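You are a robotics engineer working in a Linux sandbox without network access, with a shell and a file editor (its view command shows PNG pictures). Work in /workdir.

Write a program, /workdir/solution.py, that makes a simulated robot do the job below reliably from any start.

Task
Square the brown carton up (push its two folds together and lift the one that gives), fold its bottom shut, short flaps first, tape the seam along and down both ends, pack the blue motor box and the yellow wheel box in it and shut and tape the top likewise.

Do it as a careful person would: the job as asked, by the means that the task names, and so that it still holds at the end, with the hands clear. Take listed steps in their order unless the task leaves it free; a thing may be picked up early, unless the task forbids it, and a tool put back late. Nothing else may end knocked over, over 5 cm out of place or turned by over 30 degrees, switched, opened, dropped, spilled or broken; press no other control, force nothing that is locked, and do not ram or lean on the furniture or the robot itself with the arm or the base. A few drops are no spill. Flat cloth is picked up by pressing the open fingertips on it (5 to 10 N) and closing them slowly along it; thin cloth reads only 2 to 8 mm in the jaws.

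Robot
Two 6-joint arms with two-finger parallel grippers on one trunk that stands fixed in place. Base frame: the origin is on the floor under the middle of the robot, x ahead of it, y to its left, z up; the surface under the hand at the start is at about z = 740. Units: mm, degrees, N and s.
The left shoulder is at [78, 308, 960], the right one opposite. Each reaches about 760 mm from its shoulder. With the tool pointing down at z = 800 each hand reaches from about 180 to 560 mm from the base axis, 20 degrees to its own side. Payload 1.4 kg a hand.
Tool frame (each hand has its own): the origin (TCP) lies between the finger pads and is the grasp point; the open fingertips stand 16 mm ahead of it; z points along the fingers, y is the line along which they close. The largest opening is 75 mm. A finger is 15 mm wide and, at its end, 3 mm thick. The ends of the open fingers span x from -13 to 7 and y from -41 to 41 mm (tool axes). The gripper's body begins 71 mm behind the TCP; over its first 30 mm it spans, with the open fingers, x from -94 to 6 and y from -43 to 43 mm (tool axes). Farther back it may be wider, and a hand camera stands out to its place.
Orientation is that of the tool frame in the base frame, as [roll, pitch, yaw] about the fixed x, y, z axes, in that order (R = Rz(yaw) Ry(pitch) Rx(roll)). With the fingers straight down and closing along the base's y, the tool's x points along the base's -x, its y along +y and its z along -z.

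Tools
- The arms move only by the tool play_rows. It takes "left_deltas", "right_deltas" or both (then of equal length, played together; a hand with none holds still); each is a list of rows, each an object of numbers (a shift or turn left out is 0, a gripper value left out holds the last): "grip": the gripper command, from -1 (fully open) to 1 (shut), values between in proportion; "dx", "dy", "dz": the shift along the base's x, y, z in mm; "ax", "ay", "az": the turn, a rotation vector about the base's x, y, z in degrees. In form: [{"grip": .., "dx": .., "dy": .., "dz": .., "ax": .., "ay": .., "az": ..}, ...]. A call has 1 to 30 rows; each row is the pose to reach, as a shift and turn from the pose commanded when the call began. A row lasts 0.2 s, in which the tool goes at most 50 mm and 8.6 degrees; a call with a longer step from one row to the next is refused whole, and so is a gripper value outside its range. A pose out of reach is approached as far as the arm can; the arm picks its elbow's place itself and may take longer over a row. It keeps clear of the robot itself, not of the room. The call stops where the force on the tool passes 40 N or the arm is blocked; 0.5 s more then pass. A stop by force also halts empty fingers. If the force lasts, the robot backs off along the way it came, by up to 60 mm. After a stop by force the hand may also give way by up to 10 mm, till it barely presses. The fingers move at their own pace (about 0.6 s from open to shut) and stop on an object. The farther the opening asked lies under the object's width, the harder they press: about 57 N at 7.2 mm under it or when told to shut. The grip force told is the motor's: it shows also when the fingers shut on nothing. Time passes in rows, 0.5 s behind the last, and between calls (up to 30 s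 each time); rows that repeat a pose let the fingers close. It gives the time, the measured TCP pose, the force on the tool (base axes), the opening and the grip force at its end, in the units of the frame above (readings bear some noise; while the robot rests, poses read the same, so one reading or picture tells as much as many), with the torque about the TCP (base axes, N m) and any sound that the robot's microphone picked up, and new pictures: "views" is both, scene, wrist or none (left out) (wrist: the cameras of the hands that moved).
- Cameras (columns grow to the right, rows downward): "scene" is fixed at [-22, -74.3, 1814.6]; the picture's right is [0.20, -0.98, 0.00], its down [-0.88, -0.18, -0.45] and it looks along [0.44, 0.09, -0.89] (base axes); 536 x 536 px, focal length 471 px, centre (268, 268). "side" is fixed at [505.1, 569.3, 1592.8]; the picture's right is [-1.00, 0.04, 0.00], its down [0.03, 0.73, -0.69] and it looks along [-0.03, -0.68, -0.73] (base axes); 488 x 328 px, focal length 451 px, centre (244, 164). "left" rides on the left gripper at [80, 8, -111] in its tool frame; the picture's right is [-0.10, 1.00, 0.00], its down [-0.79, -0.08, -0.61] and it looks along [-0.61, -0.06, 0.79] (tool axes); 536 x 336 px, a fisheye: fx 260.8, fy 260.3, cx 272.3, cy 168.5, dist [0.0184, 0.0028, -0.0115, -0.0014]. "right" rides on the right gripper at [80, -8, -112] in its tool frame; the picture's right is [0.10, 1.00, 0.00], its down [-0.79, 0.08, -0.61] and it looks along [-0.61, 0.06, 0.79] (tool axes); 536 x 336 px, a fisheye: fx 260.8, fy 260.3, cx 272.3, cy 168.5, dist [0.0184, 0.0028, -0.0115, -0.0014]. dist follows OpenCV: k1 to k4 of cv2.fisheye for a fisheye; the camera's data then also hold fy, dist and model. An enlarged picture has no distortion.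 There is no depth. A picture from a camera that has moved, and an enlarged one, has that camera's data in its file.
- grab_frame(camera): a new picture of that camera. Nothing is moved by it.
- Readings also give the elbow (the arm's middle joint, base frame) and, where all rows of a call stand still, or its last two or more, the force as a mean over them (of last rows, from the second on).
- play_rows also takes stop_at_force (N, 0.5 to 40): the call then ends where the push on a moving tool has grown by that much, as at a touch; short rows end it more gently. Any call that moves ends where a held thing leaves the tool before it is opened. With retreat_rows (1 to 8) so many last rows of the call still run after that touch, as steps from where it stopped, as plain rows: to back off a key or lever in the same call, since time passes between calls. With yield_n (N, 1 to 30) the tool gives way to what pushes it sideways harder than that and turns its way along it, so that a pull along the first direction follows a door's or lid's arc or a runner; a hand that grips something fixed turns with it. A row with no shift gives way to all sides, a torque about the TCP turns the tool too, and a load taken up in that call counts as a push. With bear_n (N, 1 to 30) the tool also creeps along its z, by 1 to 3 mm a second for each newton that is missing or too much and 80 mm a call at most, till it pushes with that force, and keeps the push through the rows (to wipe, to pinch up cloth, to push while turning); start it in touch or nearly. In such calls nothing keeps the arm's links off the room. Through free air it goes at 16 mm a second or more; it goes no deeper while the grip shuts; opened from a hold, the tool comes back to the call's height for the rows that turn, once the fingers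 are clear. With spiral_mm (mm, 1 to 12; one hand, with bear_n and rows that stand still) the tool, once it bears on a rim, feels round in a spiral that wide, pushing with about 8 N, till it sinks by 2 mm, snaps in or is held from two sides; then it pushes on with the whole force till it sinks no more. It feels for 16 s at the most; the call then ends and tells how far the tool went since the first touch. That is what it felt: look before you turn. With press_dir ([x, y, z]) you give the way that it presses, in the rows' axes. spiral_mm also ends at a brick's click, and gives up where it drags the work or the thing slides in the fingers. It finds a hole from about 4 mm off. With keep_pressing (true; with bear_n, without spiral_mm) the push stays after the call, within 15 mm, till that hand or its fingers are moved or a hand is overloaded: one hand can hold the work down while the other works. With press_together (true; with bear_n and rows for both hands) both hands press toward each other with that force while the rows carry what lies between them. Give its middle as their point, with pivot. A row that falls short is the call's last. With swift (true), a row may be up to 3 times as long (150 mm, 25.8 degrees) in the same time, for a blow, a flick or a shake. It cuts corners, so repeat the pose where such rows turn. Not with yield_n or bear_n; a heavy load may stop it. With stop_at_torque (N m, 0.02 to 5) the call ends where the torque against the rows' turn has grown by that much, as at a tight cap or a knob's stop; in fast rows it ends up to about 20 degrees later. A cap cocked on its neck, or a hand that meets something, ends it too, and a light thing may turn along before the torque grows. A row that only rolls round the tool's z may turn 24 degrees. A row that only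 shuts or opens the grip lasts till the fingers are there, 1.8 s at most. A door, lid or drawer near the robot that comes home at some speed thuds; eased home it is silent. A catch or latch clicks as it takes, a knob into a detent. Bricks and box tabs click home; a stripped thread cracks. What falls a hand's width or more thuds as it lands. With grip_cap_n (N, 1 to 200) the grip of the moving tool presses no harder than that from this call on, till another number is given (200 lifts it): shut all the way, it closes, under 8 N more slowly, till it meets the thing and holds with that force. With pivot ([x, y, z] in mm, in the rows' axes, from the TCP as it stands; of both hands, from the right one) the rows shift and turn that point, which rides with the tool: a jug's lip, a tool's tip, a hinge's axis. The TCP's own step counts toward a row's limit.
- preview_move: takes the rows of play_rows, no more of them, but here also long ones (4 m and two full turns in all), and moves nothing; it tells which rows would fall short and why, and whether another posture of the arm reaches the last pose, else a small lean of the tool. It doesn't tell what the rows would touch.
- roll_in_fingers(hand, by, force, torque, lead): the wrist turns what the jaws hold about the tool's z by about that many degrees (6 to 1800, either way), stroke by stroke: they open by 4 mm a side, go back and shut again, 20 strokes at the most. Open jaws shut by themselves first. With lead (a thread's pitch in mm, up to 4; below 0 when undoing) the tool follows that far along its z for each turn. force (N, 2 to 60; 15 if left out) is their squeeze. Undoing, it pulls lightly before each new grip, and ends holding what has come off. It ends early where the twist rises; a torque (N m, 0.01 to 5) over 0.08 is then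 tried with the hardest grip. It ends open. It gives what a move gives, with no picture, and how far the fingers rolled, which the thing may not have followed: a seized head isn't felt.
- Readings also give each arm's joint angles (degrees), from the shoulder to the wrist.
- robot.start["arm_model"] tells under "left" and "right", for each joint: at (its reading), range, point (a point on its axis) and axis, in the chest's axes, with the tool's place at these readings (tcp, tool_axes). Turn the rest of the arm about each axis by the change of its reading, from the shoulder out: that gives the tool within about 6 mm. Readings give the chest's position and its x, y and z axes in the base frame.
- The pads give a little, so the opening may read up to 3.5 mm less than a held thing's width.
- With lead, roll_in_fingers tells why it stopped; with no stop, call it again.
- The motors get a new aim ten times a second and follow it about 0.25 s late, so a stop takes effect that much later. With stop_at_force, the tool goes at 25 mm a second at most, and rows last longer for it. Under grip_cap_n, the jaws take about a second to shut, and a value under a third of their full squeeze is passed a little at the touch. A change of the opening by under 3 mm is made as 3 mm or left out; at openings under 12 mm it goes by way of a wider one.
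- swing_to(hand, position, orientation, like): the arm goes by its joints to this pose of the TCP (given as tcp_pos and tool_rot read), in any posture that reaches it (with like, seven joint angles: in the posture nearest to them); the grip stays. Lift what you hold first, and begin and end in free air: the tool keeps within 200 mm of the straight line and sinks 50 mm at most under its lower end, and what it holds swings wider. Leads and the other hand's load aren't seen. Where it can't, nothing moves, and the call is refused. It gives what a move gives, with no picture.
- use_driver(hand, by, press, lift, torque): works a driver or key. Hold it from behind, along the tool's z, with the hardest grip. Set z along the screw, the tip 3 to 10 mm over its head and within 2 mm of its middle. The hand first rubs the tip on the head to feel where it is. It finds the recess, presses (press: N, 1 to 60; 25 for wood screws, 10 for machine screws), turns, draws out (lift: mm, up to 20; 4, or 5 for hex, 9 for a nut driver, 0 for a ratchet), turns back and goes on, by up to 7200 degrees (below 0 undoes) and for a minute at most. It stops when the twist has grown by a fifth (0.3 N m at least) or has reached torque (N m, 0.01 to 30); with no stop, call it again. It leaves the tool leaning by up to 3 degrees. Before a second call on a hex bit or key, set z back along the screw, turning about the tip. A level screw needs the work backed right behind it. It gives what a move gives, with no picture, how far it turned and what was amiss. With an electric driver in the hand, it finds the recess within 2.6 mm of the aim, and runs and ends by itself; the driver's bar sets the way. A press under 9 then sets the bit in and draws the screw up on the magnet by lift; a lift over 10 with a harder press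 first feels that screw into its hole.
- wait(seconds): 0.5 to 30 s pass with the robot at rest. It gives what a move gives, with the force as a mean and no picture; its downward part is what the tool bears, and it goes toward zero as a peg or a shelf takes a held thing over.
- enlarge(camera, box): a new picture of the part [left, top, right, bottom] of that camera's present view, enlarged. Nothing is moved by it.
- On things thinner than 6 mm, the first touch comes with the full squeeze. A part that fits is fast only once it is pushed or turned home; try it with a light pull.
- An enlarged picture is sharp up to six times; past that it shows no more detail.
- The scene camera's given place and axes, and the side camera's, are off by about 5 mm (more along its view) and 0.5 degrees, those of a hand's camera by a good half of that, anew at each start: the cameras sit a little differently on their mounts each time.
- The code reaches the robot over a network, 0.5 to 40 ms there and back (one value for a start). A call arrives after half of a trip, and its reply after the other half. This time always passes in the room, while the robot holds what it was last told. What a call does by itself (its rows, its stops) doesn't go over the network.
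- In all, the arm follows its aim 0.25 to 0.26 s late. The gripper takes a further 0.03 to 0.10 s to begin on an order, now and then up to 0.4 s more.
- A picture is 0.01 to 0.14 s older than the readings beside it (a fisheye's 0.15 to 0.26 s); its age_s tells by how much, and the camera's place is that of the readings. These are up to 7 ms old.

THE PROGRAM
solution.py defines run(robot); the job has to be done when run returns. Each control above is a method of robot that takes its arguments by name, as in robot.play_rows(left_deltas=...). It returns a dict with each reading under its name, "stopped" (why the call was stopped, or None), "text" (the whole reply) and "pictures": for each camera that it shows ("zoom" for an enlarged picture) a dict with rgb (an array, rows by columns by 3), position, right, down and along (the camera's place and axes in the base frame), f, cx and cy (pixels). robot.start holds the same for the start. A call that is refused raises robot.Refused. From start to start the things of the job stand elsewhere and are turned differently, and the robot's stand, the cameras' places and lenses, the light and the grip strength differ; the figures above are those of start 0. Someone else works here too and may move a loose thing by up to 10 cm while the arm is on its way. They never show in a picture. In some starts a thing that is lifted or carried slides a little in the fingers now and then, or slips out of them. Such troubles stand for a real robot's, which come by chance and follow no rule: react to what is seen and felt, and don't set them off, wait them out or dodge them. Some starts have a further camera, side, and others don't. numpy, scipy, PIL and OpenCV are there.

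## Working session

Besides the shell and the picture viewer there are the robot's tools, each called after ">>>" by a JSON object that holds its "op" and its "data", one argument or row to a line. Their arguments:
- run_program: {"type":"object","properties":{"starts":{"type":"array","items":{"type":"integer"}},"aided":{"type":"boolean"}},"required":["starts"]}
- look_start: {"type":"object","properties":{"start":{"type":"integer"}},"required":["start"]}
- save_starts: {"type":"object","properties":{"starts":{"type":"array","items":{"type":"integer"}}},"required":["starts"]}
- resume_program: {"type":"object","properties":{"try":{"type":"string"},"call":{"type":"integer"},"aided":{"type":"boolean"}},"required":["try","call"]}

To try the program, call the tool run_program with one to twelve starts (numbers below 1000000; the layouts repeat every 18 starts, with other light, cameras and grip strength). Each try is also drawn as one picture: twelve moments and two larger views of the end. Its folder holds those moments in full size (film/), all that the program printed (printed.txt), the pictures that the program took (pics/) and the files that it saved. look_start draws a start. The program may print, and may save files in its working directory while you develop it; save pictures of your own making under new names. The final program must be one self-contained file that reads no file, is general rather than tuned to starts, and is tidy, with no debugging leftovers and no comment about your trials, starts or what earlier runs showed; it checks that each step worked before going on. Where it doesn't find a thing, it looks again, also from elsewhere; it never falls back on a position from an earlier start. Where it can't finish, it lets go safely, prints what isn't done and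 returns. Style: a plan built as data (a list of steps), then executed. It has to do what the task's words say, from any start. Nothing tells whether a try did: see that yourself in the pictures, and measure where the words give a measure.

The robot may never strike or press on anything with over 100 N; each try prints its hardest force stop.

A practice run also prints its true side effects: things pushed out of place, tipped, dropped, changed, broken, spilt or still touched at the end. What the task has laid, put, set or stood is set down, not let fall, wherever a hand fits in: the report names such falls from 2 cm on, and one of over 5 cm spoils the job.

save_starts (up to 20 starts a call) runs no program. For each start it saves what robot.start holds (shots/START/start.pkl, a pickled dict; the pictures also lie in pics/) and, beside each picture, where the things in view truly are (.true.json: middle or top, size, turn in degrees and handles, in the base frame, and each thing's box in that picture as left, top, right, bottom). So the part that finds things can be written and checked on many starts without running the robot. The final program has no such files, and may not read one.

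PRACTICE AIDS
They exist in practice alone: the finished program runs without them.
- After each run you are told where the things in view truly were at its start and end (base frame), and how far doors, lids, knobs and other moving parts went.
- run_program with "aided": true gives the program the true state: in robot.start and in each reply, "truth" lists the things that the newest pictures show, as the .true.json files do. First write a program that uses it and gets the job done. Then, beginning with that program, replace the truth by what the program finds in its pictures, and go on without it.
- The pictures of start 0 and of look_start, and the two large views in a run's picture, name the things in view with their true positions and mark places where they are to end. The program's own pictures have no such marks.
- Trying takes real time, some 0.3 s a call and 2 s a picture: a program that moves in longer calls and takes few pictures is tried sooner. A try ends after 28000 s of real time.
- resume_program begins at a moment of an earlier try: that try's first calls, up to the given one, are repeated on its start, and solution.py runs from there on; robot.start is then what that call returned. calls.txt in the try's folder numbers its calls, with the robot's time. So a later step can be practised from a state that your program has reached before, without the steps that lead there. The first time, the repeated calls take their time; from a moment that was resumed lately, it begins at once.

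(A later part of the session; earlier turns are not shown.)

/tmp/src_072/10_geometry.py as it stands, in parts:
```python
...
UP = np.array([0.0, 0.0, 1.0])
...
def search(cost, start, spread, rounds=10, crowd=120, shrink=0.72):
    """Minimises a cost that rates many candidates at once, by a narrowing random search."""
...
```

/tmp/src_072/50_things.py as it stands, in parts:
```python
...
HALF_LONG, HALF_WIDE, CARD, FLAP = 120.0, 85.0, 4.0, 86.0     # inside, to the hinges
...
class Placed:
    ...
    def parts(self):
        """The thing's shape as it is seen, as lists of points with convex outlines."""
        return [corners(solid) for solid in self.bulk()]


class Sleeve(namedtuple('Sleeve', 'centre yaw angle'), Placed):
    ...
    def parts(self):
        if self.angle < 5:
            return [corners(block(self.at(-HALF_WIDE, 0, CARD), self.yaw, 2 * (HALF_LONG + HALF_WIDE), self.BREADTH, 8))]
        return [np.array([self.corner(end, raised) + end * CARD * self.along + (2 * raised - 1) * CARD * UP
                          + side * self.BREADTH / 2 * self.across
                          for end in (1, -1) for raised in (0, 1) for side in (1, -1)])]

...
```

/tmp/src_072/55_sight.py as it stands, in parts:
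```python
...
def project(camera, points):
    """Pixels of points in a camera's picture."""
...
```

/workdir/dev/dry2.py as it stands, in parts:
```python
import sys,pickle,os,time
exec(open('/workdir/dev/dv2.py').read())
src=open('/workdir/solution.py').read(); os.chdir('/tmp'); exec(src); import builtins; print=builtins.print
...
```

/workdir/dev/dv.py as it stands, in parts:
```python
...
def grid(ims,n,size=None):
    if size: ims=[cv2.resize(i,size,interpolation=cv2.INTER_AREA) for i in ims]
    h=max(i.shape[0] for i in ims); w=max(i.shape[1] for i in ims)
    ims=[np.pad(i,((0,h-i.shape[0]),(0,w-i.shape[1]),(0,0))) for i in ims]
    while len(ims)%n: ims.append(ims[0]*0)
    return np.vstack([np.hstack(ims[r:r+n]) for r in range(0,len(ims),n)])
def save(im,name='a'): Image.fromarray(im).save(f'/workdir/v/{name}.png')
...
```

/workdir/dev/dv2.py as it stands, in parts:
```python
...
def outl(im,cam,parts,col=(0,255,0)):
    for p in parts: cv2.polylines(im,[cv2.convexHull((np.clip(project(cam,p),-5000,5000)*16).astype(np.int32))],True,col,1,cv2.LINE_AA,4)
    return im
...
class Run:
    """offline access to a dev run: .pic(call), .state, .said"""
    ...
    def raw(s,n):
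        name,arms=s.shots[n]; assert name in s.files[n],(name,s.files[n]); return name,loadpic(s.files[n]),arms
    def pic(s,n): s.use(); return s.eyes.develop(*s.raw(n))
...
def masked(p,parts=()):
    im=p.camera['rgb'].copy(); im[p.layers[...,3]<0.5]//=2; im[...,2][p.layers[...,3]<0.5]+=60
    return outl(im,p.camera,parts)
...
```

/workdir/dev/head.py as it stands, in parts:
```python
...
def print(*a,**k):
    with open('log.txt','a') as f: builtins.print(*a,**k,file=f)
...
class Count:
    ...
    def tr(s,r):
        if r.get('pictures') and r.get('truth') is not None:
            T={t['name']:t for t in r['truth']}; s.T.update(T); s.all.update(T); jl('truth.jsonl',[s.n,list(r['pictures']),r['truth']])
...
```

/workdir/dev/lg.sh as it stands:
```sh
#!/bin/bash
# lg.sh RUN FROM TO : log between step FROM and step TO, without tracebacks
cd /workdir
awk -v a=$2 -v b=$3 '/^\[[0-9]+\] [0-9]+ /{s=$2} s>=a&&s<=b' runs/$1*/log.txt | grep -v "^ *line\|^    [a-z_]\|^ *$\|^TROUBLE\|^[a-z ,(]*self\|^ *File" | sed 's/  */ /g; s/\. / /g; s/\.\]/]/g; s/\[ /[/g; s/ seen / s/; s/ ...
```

```bash
cd /workdir; cat > /tmp/t2.py <<'E'
exec(open('/workdir/dev/dv2.py').read())
def rect(p,c,k=1):
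    a=np.arange(-90,90,1/k); d=np.arange(-190,190,1/k); L=HALF_LONG+CARD
    P=(c.lid+np.clip(d,-L,L)[:,None]*c.along-np.maximum(np.abs(d)-L,0)[:,None]*UP)[:,None]+a[None,:,None]*c.across
    px=project(p.camera,P).astype(np.float32)
    im=cv2.remap(p.camera['rgb'],px[...,0],px[...,1],cv2.INTER_LINEAR)
    m=cv2.remap(p.layers[...,3],px[...,0],px[...,1],cv2.INTER_LINEAR); im[m<0.5]//=2; im[...,2][m<0.5]+=60
    return im
ims=[]
for run,n in eval(sys.argv[1]):
    R=Run(run); k0,c=[(k,m.thing) for k,t,m,tr in R.said if k<=n and t=='carton'][-1]
    ks=[k for k in R.shots if k<=k0][-3:]+[k for k in R.shots if k<=n][-2:]
    for k in ks:
        im=rect(R.pic(k),c); cv2.putText(im,f'{run[-2:]} {k} {R.shots[k][0]}',(10,15),0,0.4,(255,255,255),1); ims.append(im)
save(grid(ims,10))
E
python3 /tmp/t2.py "[('072_start70',367),('072_start62',354),('072_start40',355),('072_start47',1365)]"
```

```text
(no output)
```

View /workdir/v/a.png

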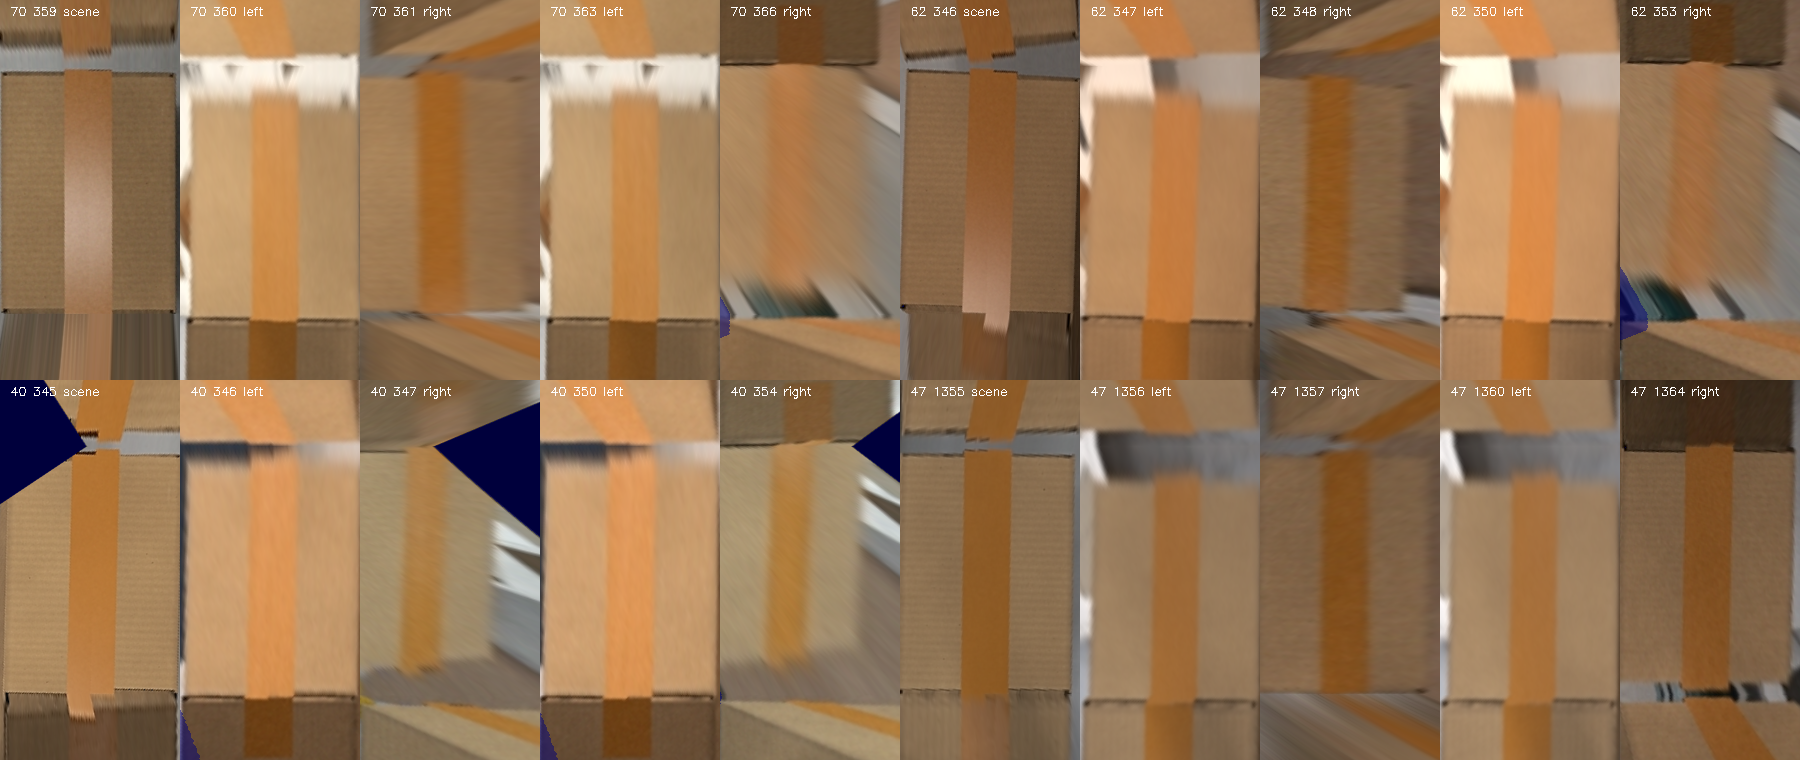

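```bash
cd /workdir; bash dev/lg.sh 072_start39 14 16 190 | head -62; cat > /tmp/t3.py <<'E'
exec(open('/workdir/dev/dv2.py').read())
ims=[]
for run,n in eval(sys.argv[1]):
    R=Run(run); k=[k for k in R.shots if k>=n and R.shots[k][0]=='right'][0]
    im=R.raw(k)[1]['rgb'][:,100:436].copy(); cv2.putText(im,f'{run[-2:]} {k}',(10,15),0,0.5,(255,255,0),1); ims.append(im)
save(grid(ims,5))
E
python3 /tmp/t3.py "[('072_start39',347),('072_start39',704),('072_start39',760),('072_start39',817),('072_start67',300),('072_start67',355),('072_start47',1019),('072_start47',1242),('072_start47',1330),('072_start47',1396)]"
```

```text
[517] 14 fold the long top flaps t=1067
 couple_strokes
 [537] carton [423 -98] 99 ['top', 80, 0, 0] s0.96 h0.88 ERR [3 -1] 1.1 w 87/87 T 68/90/-1/0 t90
 shove_strokes
 [552] carton [431 -142] 101 ['top', 80, 0, 0] s0.97 h0.89 ERR [2 -0] 0.4 w 87/87 T 68/90/-1/0 t90
 shove_strokes
 margins {'l': (2, 115)}
 [567] carton [405 -147] 100 ['top', 80, 0, 0] s0.97 h0.89 ERR [3 -1] 0.3 w 87/87 T 68/90/-1/0 t90
 couple_strokes
 [585] carton [422 -127] 116 ['top', 80, 0, 0] s0.97 h0.88 ERR [5 -2] 0.5 w 87/87 T 68/90/-1/0 t90
 shove_strokes
 [600] carton [397 -135] 112 ['top', 80, 0, 0] s0.95 h0.88 ERR [4 -2] 0.7 w 87/87 T 68/90/-1/0 t90
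 couple_strokes
 [617] carton [417 -125] 127 ['top', 80, 0, 0] s0.95 h0.88 ERR [4 -2] 1.3 w 87/87 T 68/90/-1/0 t90
 shove_strokes
 [632] carton [396 -137] 123 ['top', 80, 0, 0] s0.94 h0.89 ERR [3 -3] 1.5 w 87/87 T 68/90/-1/0 t90
 couple_strokes
 [649] carton [400 -134] 130 ['top', 80, 0, 0] s0.95 h0.89 ERR [3 1] 0.0 w 87/87 T 68/90/-1/0 t90
Could not fold the long top flaps: the carton does not come to its place.
 [649] now |l p[282 251 1076] e[0 -0 2] F[-2 0 -1] w0 |r p[317 -335 1174] e[-1 -0 1] F[0 -0 -1] w0 
 x5 [393 -134] 130 w 87/87 T 68/90/-1/0 t90
 [659] carton [401 -135] 129 ['top', 80, 0, 0] s0.95 h0.89 ERR [4 -0] -0.3 w 87/87 T 68/90/-1/0 t90
 [674] right long |l p[386 -16 856] e[15 -11 16] F[-3 4 18] w50 |r p[322 -99 856] e[33 26 29] F[1 1 15] w0 
 [679] long |l p[388 -65 858] e[3 -12 12] F[-2 0 6] w0 |r p[322 -99 856] e[34 26 29] F[0 0 15] w0 
 [687] carton [401 -139] 130 ['top', 90, 53, 0] s0.96 h0.92 ERR [2 -1] 0.2 w 87/87 T 88/90/52/53 t90
 long [[60, 75], [60, 65]]
[687] 15 tape the top t=1367
 [692] tape gun [416 -484] 43 s0.66 h0.97 ERR [-0 1] 1.0
 [696] gun |r p[370 -553 835] e[-5 -5 -12] F[1 -0 -6] w22 
 beside margin 16
 [701] steady |l p[372 -106 850] e[34 -44 48] F[0 -0 18] w75 |r p[370 -553 835] e[-5 -6 -11] F[-0 -0 -5] w22 
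 [704] far wall |l p[373 -106 850] e[34 -44 48] F[0 -0 17] w75 |r p[512 -268 1008] e[23 -25 0] F[2 -3 -4] w22 
 [707] lid |l p[373 -106 850] e[34 -44 48] F[-1 1 17] w75 |r p[398 -132 1075] e[8 -2 9] F[3 -1 7] w22 
 [710] beside |l p[440 -72 847] e[25 -27 48] F[-1 0 16] w0 |r p[397 -128 1076] e[7 2 9] F[1 -0 3] w22 
 [713] near wall |l p[440 -72 847] e[25 -27 48] F[-1 1 18] w0 |r p[209 96 933] e[-8 21 -13] F[-2 3 -1] w22 
 [717] cut 2 |l p[440 -72 847] e[25 -27 48] F[-1 0 17] w0 |r p[224 78 989] e[-4 3 -8] F[0 -3 -4] w22 
 [728] tape gun [421 -483] 42 s0.62 h0.96 ERR [0 1] 0.3
 [734] carton [401 -140] 128 ['top', 90, 90, 0] s0.97 h0.92 ERR [1 -2] -1.3 w 87/87 T 88/90/53/53 t90
 long [[60, 70], [65, 70]]
Could not tape the top: the long flaps do not stay down.
 [734] now |l p[284 252 1073] e[2 1 -1] F[0 1 -1] w0 |r p[318 -336 1173] e[0 -1 0] F[1 0 2] w45 
 x6 [396 -138] 130 w 87/87 T 88/90/53/53 t90
 [743] carton [401 -140] 130 ['top', 90, 66, 0] s0.97 h0.93 ERR [1 -2] -0.0 w 87/87 T 88/90/53/53 t90
 [748] tape gun [421 -484] 42 s0.66 h0.96 ERR [-0 1] 0.3
 [752] gun |r p[374 -552 836] e[-5 -6 -11] F[-0 -2 -5] w22 
 beside margin 15
 [757] steady |l p[372 -107 850] e[34 -45 47] F[-0 -1 18] w75 |r p[374 -553 836] e[-5 -6 -10] F[0 -1 -5] w22 
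 [760] far wall |l p[372 -107 850] e[33 -45 48] F[-0 0 17] w75 |r p[511 -269 1007] e[23 -25 -1] F[-0 -4 -5] w22 
 [763] lid |l p[372 -107 850] e[33 -45 48] F[0 -0 17] w75 |r p[396 -133 1076] e[7 -2 9] F[2 -0 2] w22 
 [766] beside |l p[439 -72 847] e[24 -27 48] F[0 0 17] w0 |r p[396 -132 1076] e[7 -1 9] F[1 -0 1] w22 
 [769] near wall |l p[439 -73 847] e[24 -27 48] F[-1 0 18] w0 |r p[209 95 933] e[-8 20 -12] F[-3 3 -2] w22 
 [773] cut 2 |l p[439 -73 847] e[24 -27 48] F[-0 0 17] w0 |r p[224 79 989] e[-4 4 -7] F[1 -2 -5] w22 
 [784] tape gun [427 -482] 42 s0.61 h0.96 ERR [-0 2] 0.8
 [790] carton [402 -139] 130 ['top', 90, 90, 0] s0.97 h0.91 ERR [2 -1] -0.1 w 87/87 T 88/90/53/53 t90
 long [[60, 70], [60, 65]]
Could not tape the top: the long flaps do not stay down.
 [790] now |l p[282 252 1075] e[0 1 1] F[0 -0 -0] w0 |r p[318 -335 1174] e[1 -0 0] F[0 -0 -1] w45 
 x7 [396 -138] 130 w 87/87 T 88/90/53/53 t90
 [800] carton [402 -140] 130 ['top', 90, 64, 0] s0.97 h0.92 ERR [2 -1] -0.1 w 87/87 T 88/90/53/53 t90
 [805] tape gun [427 -483] 41 s0.68 h0.96 ERR [-1 -0] 0.4
 [809] gun |r p[379 -551 835] e[-5 -5 -11] F[-0 0 -6] w22 
 beside margin 15
```

View /workdir/v/a.png

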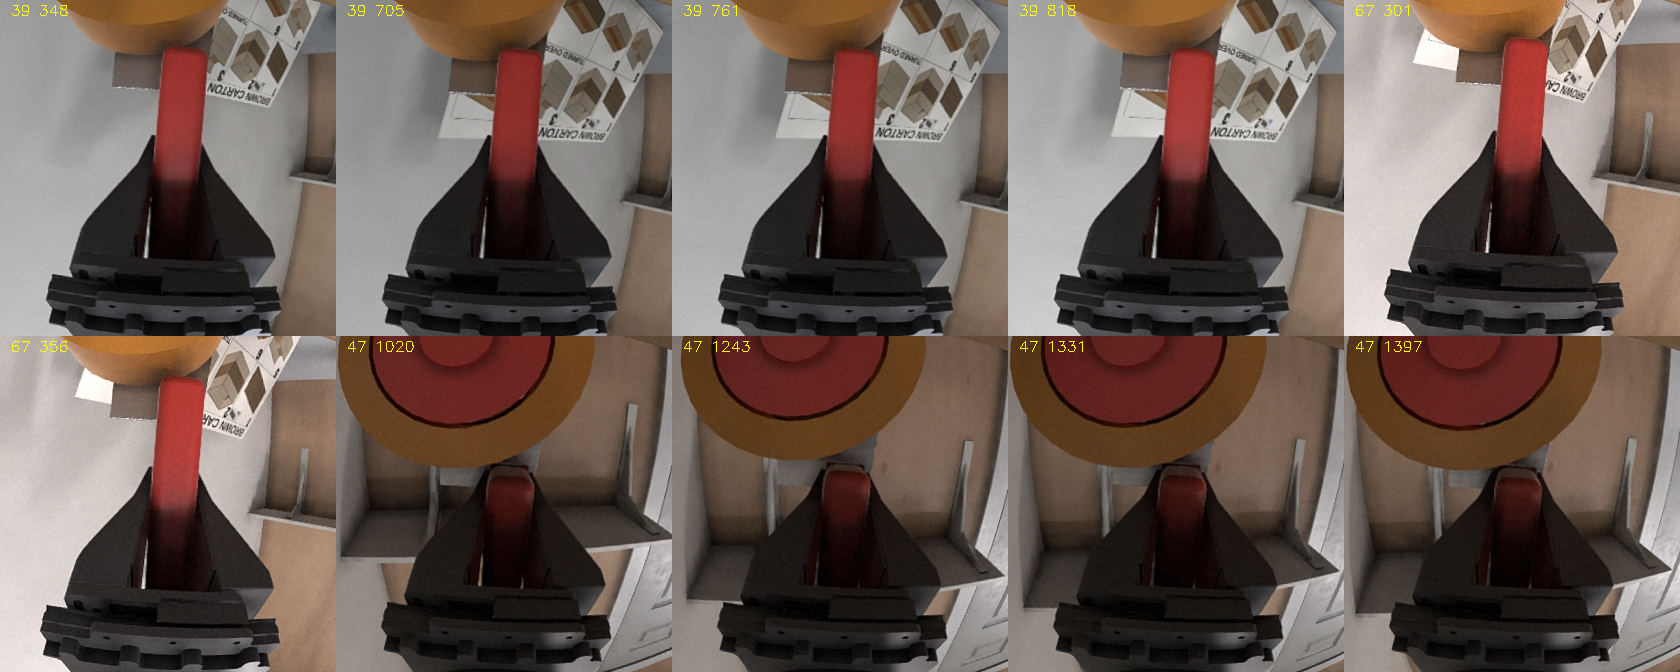

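```bash
cd /workdir; for d in runs/070* runs/072*; do echo -n "$(basename $d | sed s/_start/:/) "; grep -h "far wall\|\] lid\|near wall\|\] cut" $d/log.txt | python3 -c "
import sys,re
o=''
for l in sys.stdin:
    r=re.search(r\"'rip': (\d+)\",l); s=re.search(r\"'snap': (\d+)\",l); t=(r.group(1) if r else '0')+('s'+s.group(1) if s else '')
    o+=(' | ' if 'far wall' in l else ' ')+t
print(o)"; done
```

```text
070:36  | 0 4 13 13s1 | 1 6 16s1 16s2
070:38  | 0 4 13 13s1 | 1 5s1 15s2 15s3
070:39  | 0 4 13 13s1 | 0 4 13 13s1 | 0 4 13 13s1 | 0 4 12 12s1 | 0 5 14 14s1
070:40 
070:41 
070:43  | 0 4 13 13s1 | 1 6s1 16s2 16s3
070:45  | 0 3 12 12s1 | 0 3 12 12s1 | 0 4 13 13s1 | 0 4s1 14s2 14s3 | 1 5 15s1 15s2
070:46  | 0 3 12 12s1 | 0 5 14 14s1 | 1 6s1 15s1 16s3
070:47 
070:48  | 0 5 14 14s1 | 1 6s1 16s2 16s3
070:50 
070:53 
072:39  | 0 5 13 13s1 | 0 0 0 0 | 0 0 0 0 | 2s1 7s2 17s3 18s4
072:40  | 0 5 14 14s1 | 0 4 13 13s1 | 1 3s2 | 1 5s1 | 2s1 8s2 | 1 5s1
072:41  | 0 4 13 13s1 | 1 5s1 15s2 15s3
072:47  | 0 4 13 13s1 | 1 3s1 3s2 3s2 | 1 6s1 16s2 16s3 | 1 5s1 15s2 15s3
072:50 
072:53  | 1 5 14 14s1 | 1 6s1 16s2 16s3
072:55  | 0 4 13 13s1 | 1 5s1 15s2 15s3
072:60  | 0 4 13 13s1 | 1 6s1 15s2 15s3
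072:62  | 0 5 13 13s1
072:67  | 0 1 2 2 | 0 5 14 14s1 | 1 5s1 15s2 16s3
072:69  | 0 4 13 13s1
072:70  | 0 4 13 13s1 | 1 5 14 14s1 | 0 5 14 14s1 | 0 5 14 14s1 | 0 4 13 13s1
```

```bash
cd /workdir; bash dev/lg.sh 072_start50 9 9 170 | grep -v "^ x\|carton\|Could" | head -16; echo; bash dev/lg.sh 072_start41 16 16 170 | grep -v "^ x\|carton\|Could"; echo; bash dev/lg.sh 072_start47 16 16 170 | grep -v "^ x\|carton\|Could" | head -20; grep -h " boss " runs/072*/log.txt | sed 's/  */ /g; s/\. / /g' | cut -c1-70 | head -40
```

```text
[483] 9 tape the bottom t=864
 [487] tape gun [-13 -503] -34 s0.94 h0.95 ERR [-1 -5] 1.7
 STOP stopped in row 1 (right hand): the force on the tool passed its limit at 40 N (the readings are from after the stop); the commanded pose is now the measured one ['s
 [489] now |l p[258 288 1030] e[0 0 0] F[-1 -1 0] w0 |r p[23 -514 817] e[0 0 0] F[-1 -1 16] w36 
 [503] tape gun [-14 -496] -33 s0.91 h0.94 ERR [-1 -6] 1.6
 STOP stopped in row 13 (right hand): the force on the tool passed its limit at 51 N (the readings are from after the stop); the commanded pose is now the measured one ['
 [504] now |l p[258 287 1029] e[0 0 0] F[-0 1 -0] w14 |r p[20 -505 817] e[0 0 0] F[-3 -1 18] w49 
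 [518] tape gun [-16 -492] -33 s0.90 h0.94 ERR [-1 -6] 2.7
 STOP stopped in row 12 (right hand): the force on the tool passed its limit at 53 N (the readings are from after the stop); the commanded pose is now the measured one ['
 [519] now |l p[258 287 1029] e[0 0 0] F[-1 1 0] w28 |r p[20 -501 817] e[0 0 0] F[-2 -0 18] w50 
 [533] tape gun [-17 -489] -33 s0.88 h0.95 ERR [-1 -5] 2.6
 STOP stopped in row 12 (right hand): the force on the tool passed its limit at 45 N (the readings are from after the stop); the commanded pose is now the measured one ['
 [534] now |l p[258 287 1029] e[0 0 0] F[-0 -0 -0] w42 |r p[19 -498 817] e[0 0 0] F[-1 0 19] w50 
 [548] tape gun [-18 -485] -33 s0.86 h0.95 ERR [-1 -5] 2.2
 STOP stopped in row 12 (right hand): the force on the tool passed its limit at 53 N (the readings are from after the stop); the commanded pose is now the measured one ['
 [549] now |l p[258 287 1029] e[0 0 0] F[0 0 0] w56 |r p[18 -494 817] e[0 0 0] F[-1 -0 18] w50 

[584] 16 put the tape gun back t=1257
 [588] tape gun [12 -499] 17 s0.96 h0.94 ERR [-6 3] 2.3
 STOP stopped in row 1 (right hand): the force on the tool passed its limit at 40 N (the readings are from after the stop); the commanded pose is now the measured one ['s
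 [590] now |l p[283 294 1020] e[0 0 0] F[0 -0 -0] w0 |r p[37 -477 817] e[0 0 0] F[2 -1 11] w31 
 [605] tape gun [-0 -498] 17 s0.95 h0.95 ERR [-6 3] 2.3
 STOP stopped in row 13 (right hand): the force on the tool passed its limit at 52 N (the readings are from after the stop); the commanded pose is now the measured one ['
 [606] now |l p[283 294 1020] e[0 0 0] F[1 -0 1] w14 |r p[32 -479 818] e[0 0 0] F[1 -2 4] w50 
 [621] tape gun [-2 -497] 16 s0.96 h0.94 ERR [-7 2] 1.8
 [623] boss |r p[26 -474 814] e[-5 6 9] F[5 -3 28] w27 
 [628] tape gun [125 -482] -35 s0.85 h0.95 ERR [-5 2] 0.9
[629] end t=1332

[1444] 16 put the tape gun back t=2813
 [1448] tape gun [-19 -552] -12 s0.98 h0.94 ERR [3 -7] 2.0
 [1450] boss |r p[16 -547 814] e[-2 5 9] F[2 -3 26] w27 
 [1455] tape gun [23 -442] -45 s0.39 h0.99 ERR [-2 -10] 10.0 <<<
 [1459] seek tape gun [22 -445] 319 s0.39 h0.99 ERR [-3 -12] 14.1 <<<
 [1464] seek tape gun [26 -437] 303 s0.49 h0.90 ERR [1 -4] -1.9
 [1468] seek tape gun [22 -436] 305 s0.48 h0.90 ERR [-2 -4] -0.1
 [1472] seek tape gun [68 -429] 226 s0.47 h0.89 ERR [44 4] -78.8 <<<
 [1476] seek tape gun [68 -429] 226 s0.47 h0.89 ERR [44 4] -78.8 <<<
 [1480] seek tape gun [70 -428] 227 s0.47 h0.89 ERR [45 4] -78.4 <<<
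 [1484] seek tape gun [69 -428] 228 s0.51 h0.89 ERR [45 4] -77.5 <<<
 [1488] seek tape gun [69 -428] 228 s0.51 h0.89 ERR [45 4] -77.5 <<<
 [1492] seek tape gun [69 -428] 228 s0.51 h0.89 ERR [45 4] -77.5 <<<
 [1496] now |l p[261 303 1029] e[1 -0 0] F[-1 -1 0] w14 |r p[269 -357 1045] e[-0 -1 -2] F[0 -0 -2] w50 
 [1509] tape gun [20 -453] -24 s0.58 h0.97 ERR [-5 -21] 31.1 <<<
VISIONFAIL 1509 spot tape gun
 [1512] tape gun [18 -458] -19 s0.37 h0.99 ERR [-6 -25] 35.4 <<<
 [1516] seek tape gun [87 -481] 136 s0.43 h0.99 ERR [62 -48] -169.7 <<<
 [1520] seek tape gun [17 -448] 324 s0.37 h0.94 ERR [-8 -15] 18.8 <<<
 [1524] seek tape gun [18 -443] 316 s0.44 h0.94 ERR [-7 -11] 11.2 <<<
 [327] boss |r p[ 436 -344 809.] e[-1 1 4.] F[ 1 -1 5.] w27 
 [859] boss |r p[ 452 -459 809.] e[0 1 4.] F[ 4 -2 7.] w27 
 [298] boss |r p[ 407 -403 808.] e[-1 0 3.] F[ 4 -1 9.] w27 
 [300] boss |r p[ 172 -500 813.] e[-1 7 8.] F[ 0 -4 20.] w27 
 [623] boss |r p[ 26 -474 814.] e[-5 6 9.] F[ 5 -3 28.] w27 
 [998] boss |r p[ 49 -459 814.] e[5 9 8.] F[-1 -4 26.] w27 
 [1450] boss |r p[ 16 -547 814.] e[-2 5 9.] F[ 2 -3 26.] w27 
 [289] boss |r p[ 588 -333 807.] e[0 2 2.] F[-2 1 0.] w27 
 [576] boss |r p[ 466 -375 807.] e[-1 1 2.] F[-1 1 3.] w27 
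 [370] boss |r p[ 330 -665 812.] e[0 0 7.] F[-2 4 11.] w27 
 [629] boss |r p[ 283 -660 812.] e[-1 0 7.] F[-2 2 11.] w27 
 [291] boss |r p[ 269 -573 810.] e[-0 0 5.] F[-0 -2 12.] w27 
 [572] boss |r p[ 226 -573 809.] e[-2 0 4.] F[ 2 -2 10.] w27 
 [300] boss |r p[ 143 -541 812.] e[-1 3 7.] F[ 0 -2 24.] w27 
 [280] boss |r p[ 497 -342 807.] e[-1 0 2.] F[-3 1 4.] w27 
 [715] boss |r p[ 505 -378 807.] e[-1 1 2.] F[-4 1 3.] w27 
 [316] boss |r p[ 227 -474 808.] e[-1 2 4.] F[-2 -0 13.] w27 
 [313] boss |r p[ 292 -455 810.] e[-2 1 5.] F[ 1 -0 16.] w27 
```

```bash
cd /workdir; bash dev/lg.sh 072_start47 2 2 | grep gun; bash dev/lg.sh 072_start47 9 9 170 | grep "tape gun \[\|boss\|^\[" | awk 'NR<5||NR>38' | head -14; bash dev/lg.sh 072_start41 9 9 170 | grep "gun\|boss" | head; cat > /tmp/t4.py <<'E'
exec(open('/workdir/dev/dv2.py').read())
ims=[]
for run,n in eval(sys.argv[1]):
    R=Run(run); k,t,m,tr=[s for s in R.said if s[0]>=n][0]; p=R.pic([j for j in R.shots if j<=k][-1])
    im=masked(p,m.thing.parts()); im=outl(im,p.camera,tr.parts(),(255,255,0)) if tr else im; cv2.putText(im,f'{run[-2:]} {k}',(10,15),0,0.5,(255,255,0),1); ims.append(im)
save(grid(ims,3))
E
N=$(grep -m1 "\] 9 " runs/072_start47/log.txt | tr -d '[' | cut -d']' -f1); python3 /tmp/t4.py "[('072_start47',$N+1),('072_start47',1448),('072_start47',1455),('072_start47',1464),('072_start50',487),('072_start41',605)]"
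```

```text
 [70] seek tape gun [20 -443] 307 s0.52 h0.90 ERR [-11 -1] -6.4 <<<
 [74] seek tape gun [21 -441] 302 s0.63 h0.88 ERR [-10 1] -11.1 <<<
 [78] seek tape gun [14 -446] 312 s0.69 h0.86 ERR [-17 -4] -0.8 <<<
 [82] seek tape gun [16 -442] 307 s0.65 h0.87 ERR [-15 -0] -6.0 <<<
 [86] seek tape gun [16 -442] 307 s0.65 h0.87 ERR [-15 -0] -6.0 <<<
 [90] seek tape gun [16 -442] 307 s0.66 h0.87 ERR [-15 -0] -6.0 <<<
 [94] seek tape gun [24 -435] 292 s0.58 h0.92 ERR [7 7] -20.1 <<<
[661] 9 tape the bottom t=1063
 [665] tape gun [28 -438] -66 s0.43 h0.99 ERR [11 4] -18.2 <<<
 [669] seek tape gun [21 -446] 311 s0.43 h0.99 ERR [3 -4] -1.0
 [673] seek tape gun [22 -441] 301 s0.49 h0.92 ERR [5 2] -11.1 <<<
 [838] seek tape gun [19 -441] 300 s0.49 h0.92 ERR [2 1] -11.8 <<<
 [842] seek tape gun [20 -440] 298 s0.51 h0.93 ERR [2 3] -14.4 <<<
 [846] seek tape gun [20 -440] 298 s0.51 h0.93 ERR [2 3] -14.4 <<<
 [850] seek tape gun [21 -439] 297 s0.53 h0.89 ERR [3 4] -15.6 <<<
 [854] seek tape gun [21 -439] 297 s0.53 h0.89 ERR [4 3] -15.3 <<<
 [858] seek tape gun [65 -435] 227 s0.49 h0.89 ERR [47 8] -85.5 <<<
 [862] seek tape gun [65 -435] 227 s0.49 h0.89 ERR [47 8] -85.5 <<<
 [880] tape gun [27 -439] -64 s0.46 h0.99 ERR [9 3] -16.3 <<<
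 [884] seek tape gun [15 -459] 333 s0.47 h0.99 ERR [-3 -17] 20.8 <<<
 [889] seek tape gun [25 -439] 295 s0.51 h0.91 ERR [8 3] -17.6 <<<
 [298] tape gun [138 -493] -34 s0.88 h0.94 ERR [-6 3] 0.7
 [300] boss |r p[172 -500 813] e[-1 7 8] F[0 -4 20] w27 
 [305] tape gun [11 -520] 20 s0.97 h0.94 ERR [-7 2] 2.3
 [309] tape gun [13 -518] 19 s0.72 h0.97 ERR [-5 4] 1.3
 [313] gun |r p[-19 -548 836] e[-8 -5 -4] F[-0 -2 -6] w22 
 [343] tape gun [13 -507] 17 s0.71 h0.97 ERR [-5 5] 1.2
```

View /workdir/v/a.png

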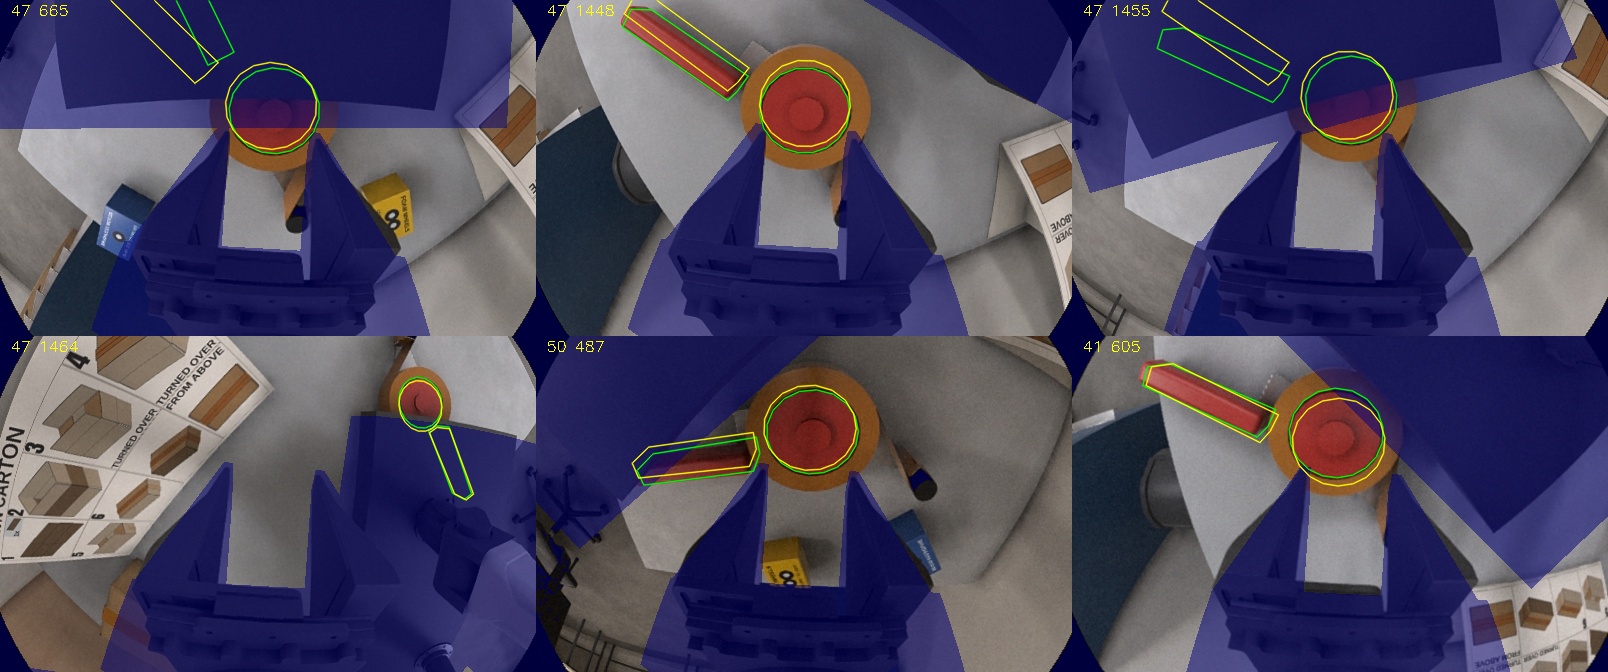

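```bash
cd /workdir; bash dev/lg.sh 072_start62 10 11 175 | head -16; echo; bash dev/lg.sh 072_start69 10 11 175 | head -26; echo; for r in 39 41 47 53 55 60 67 40; do bash dev/lg.sh 072_start$r 10 10 175 | grep -A1 "hanging"; done
```

```text
[370] 10 turn the carton over t=768
 couple_strokes
 [388] carton [472 -46] 140 ['bottom', 90, 90, 0] s0.98 h0.92 ERR [7 2] -1.7 w 91/91 T 0/-/0/0 t90
 [398] carton [493 -51] 81 ['bottom', 90, 90, 0] s0.99 h0.92 ERR [5 -0] -0.2 w 91/91 T 0/0/0/- t90
 [409] pinched |l p[501 89 842] e[5 7 -2] F[-4 6 2] w0 |r p[458 -186 840] e[-1 -6 -5] F[2 -7 -2] w0 
 [411] hanging |l p[481 77 897] e[3 5 -4] F[4 8 -3] w0 |r p[442 -199 899] e[-0 -3 -3] F[-2 -7 -2] w0 
 x5 [506 -74] 80 w 91/91 T 0/0/0/0 t172
 [420] carton [462 -62] 82 ['top', 0, 0, 0] s0.99 h0.91 ERR [-39 7] -0.4 w 91/91 T 0/0/0/- t180 <<<
VISIONFAIL 420 inspect
[420] 11 pack the blue motor box t=860
 [424] blue motor box [299 -703] 101 s0.92 h0.96 ERR [-0 -2] 0.1
 [427] lifted |r p[300 -703 851] e[1 0 -2] F[3 -7 -2] w52 
 pack blue motor box ('right', 0, -8, 0, 0, 0)
 STOP stopped in row 11 (right hand): the force on the tool passed its limit at 41 N (the readings are from after the stop); the commanded pose is now the measured one ['stopp
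Could not pack the blue motor box: stopped in row 11 (right hand): the force on the tool passed its limit at 41 N (the readings are from after the stop); the commanded pose is
 [430] now |l p[269 294 1022] e[0 0 0] F[0 -1 -0] w0 |r p[477 -45 946] e[0 0 0] F[4 2 8] w53 

[370] 10 turn the carton over t=778
 couple_strokes
 [387] carton [467 -50] 140 ['bottom', 90, 90, 0] s0.98 h0.92 ERR [5 2] -2.6 w 91/91 T 1/-/0/1 t90
 [397] carton [485 -51] 82 ['bottom', 90, 90, 0] s0.98 h0.92 ERR [1 4] 0.7 w 91/91 T 1/0/0/- t90
 [408] pinched |l p[490 89 842] e[4 7 -3] F[4 8 2] w0 |r p[451 -185 840] e[-2 -5 -5] F[-4 -4 0] w0 
 [410] hanging |l p[484 69 904] e[4 5 2] F[0 6 -1] w0 |r p[440 -206 898] e[-0 -2 -4] F[-2 -6 -2] w0 
 x3 [498 -84] 77 w 91/91 T 0/0/0/1 t128
 [419] carton [494 -76] 76 ['top', 0, 0, 0] s0.98 h0.92 ERR [2 3] -0.9 w 91/91 T 0/0/0/- t90
[419] 11 pack the blue motor box t=868
 flap_strokes
 [442] carton [437 -47] 79 ['top', 0, 0, 0] s0.99 h0.93 ERR [5 4] 0.0 w 91/91 T 0/0/4/- t90
 flap_strokes
 [463] carton [449 -87] 83 ['top', 0, 0, 0] s0.98 h0.93 ERR [1 6] 0.6 w 91/91 T -1/1/1/- t90
 [467] blue motor box [300 -704] 139 s0.91 h0.95 ERR [2 -1] -0.1
 [470] lifted |r p[300 -703 850] e[-0 1 -2] F[-4 7 -3] w52 
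 pack blue motor box ('right', 0, -8, 0, 0, 0)
 STOP stopped in row 11 (right hand): the force on the tool passed its limit at 49 N (the readings are from after the stop); the commanded pose is now the measured one ['stopp
Could not pack the blue motor box: stopped in row 11 (right hand): the force on the tool passed its limit at 49 N (the readings are from after the stop); the commanded pose is
 [472] now |l p[270 287 1022] e[0 0 0] F[0 0 -0] w51 |r p[485 -69 946] e[0 0 0] F[-5 -3 4] w52 
 x4 [462 -99] 81 w 91/91 T -1/1/0/16 t91
 [485] carton [460 -91] 81 ['top', 0, 0, 0] s0.98 h0.93 ERR [2 5] 0.2 w 91/91 T -1/1/1/- t90
 flap_strokes
 [508] carton [461 -102] 74 ['top', 0, 0, 0] s0.98 h0.93 ERR [2 3] -1.7 w 91/91 T 1/-1/-/- t90
 flap_strokes
 [529] carton [457 -106] 70 ['top', 0, 0, 0] s0.99 h0.93 ERR [5 4] -2.4 w 91/91 T 1/-1/2/- t90
 flap_strokes

 [423] hanging |l p[387 92 900] e[0 2 -2] F[1 5 -1] w0 |r p[360 -184 900] e[1 -3 -5] F[-0 -5 -1] w0 
 x4 [364 -40] 81 w 87/87 T 1/1/0/1 t94
 [394] hanging |l p[479 75 899] e[1 3 -2] F[4 5 -2] w0 |r p[441 -199 899] e[-1 -4 -3] F[1 -6 -3] w0 
 x3 [458 -61] 82 w 91/91 T 1/0/0/0 t108
 [1084] hanging |l p[457 97 901] e[0 4 0] F[-1 7 0] w0 |r p[432 -178 901] e[6 -3 -3] F[3 -6 -3] w0 
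 x9 [452 -34] 90 w 90/90 T 0/0/0/1 t106
 [382] hanging |l p[415 130 899] e[2 3 -3] F[2 7 -2] w0 |r p[403 -147 900] e[1 -3 -2] F[1 -8 -2] w0 
 x3 [384 -4] 87 w 89/89 T 1/0/0/0 t92
 [456] hanging |l p[542 -26 898] e[4 4 -3] F[5 4 -2] w0 |r p[465 -290 900] e[-0 -2 -2] F[1 -5 -2] w0 
 x6 [502 -158] 74 w 90/90 T 0/0/0/1 t114
 [377] hanging |l p[543 -31 900] e[4 4 -1] F[-4 6 0] w0 |r p[464 -294 901] e[-0 -3 -1] F[-3 -2 1] w0 
 x3 [490 -170] 72 w 90/90 T 0/0/0/1 t112
 [438] hanging |l p[400 108 898] e[1 2 -4] F[3 7 -3] w0 |r p[378 -168 900] e[1 -3 -2] F[1 -6 -2] w0 
 x4 [378 -26] 85 w 88/88 T 0/0/1/0 t98
 [478] hanging |l p[368 76 898] e[1 2 -4] F[3 7 -2] w0 |r p[330 -199 899] e[1 -2 -2] F[-1 -5 1] w0 
 x5 [334 -58] 82 w 87/87 T 0/0/0/0 t100
```

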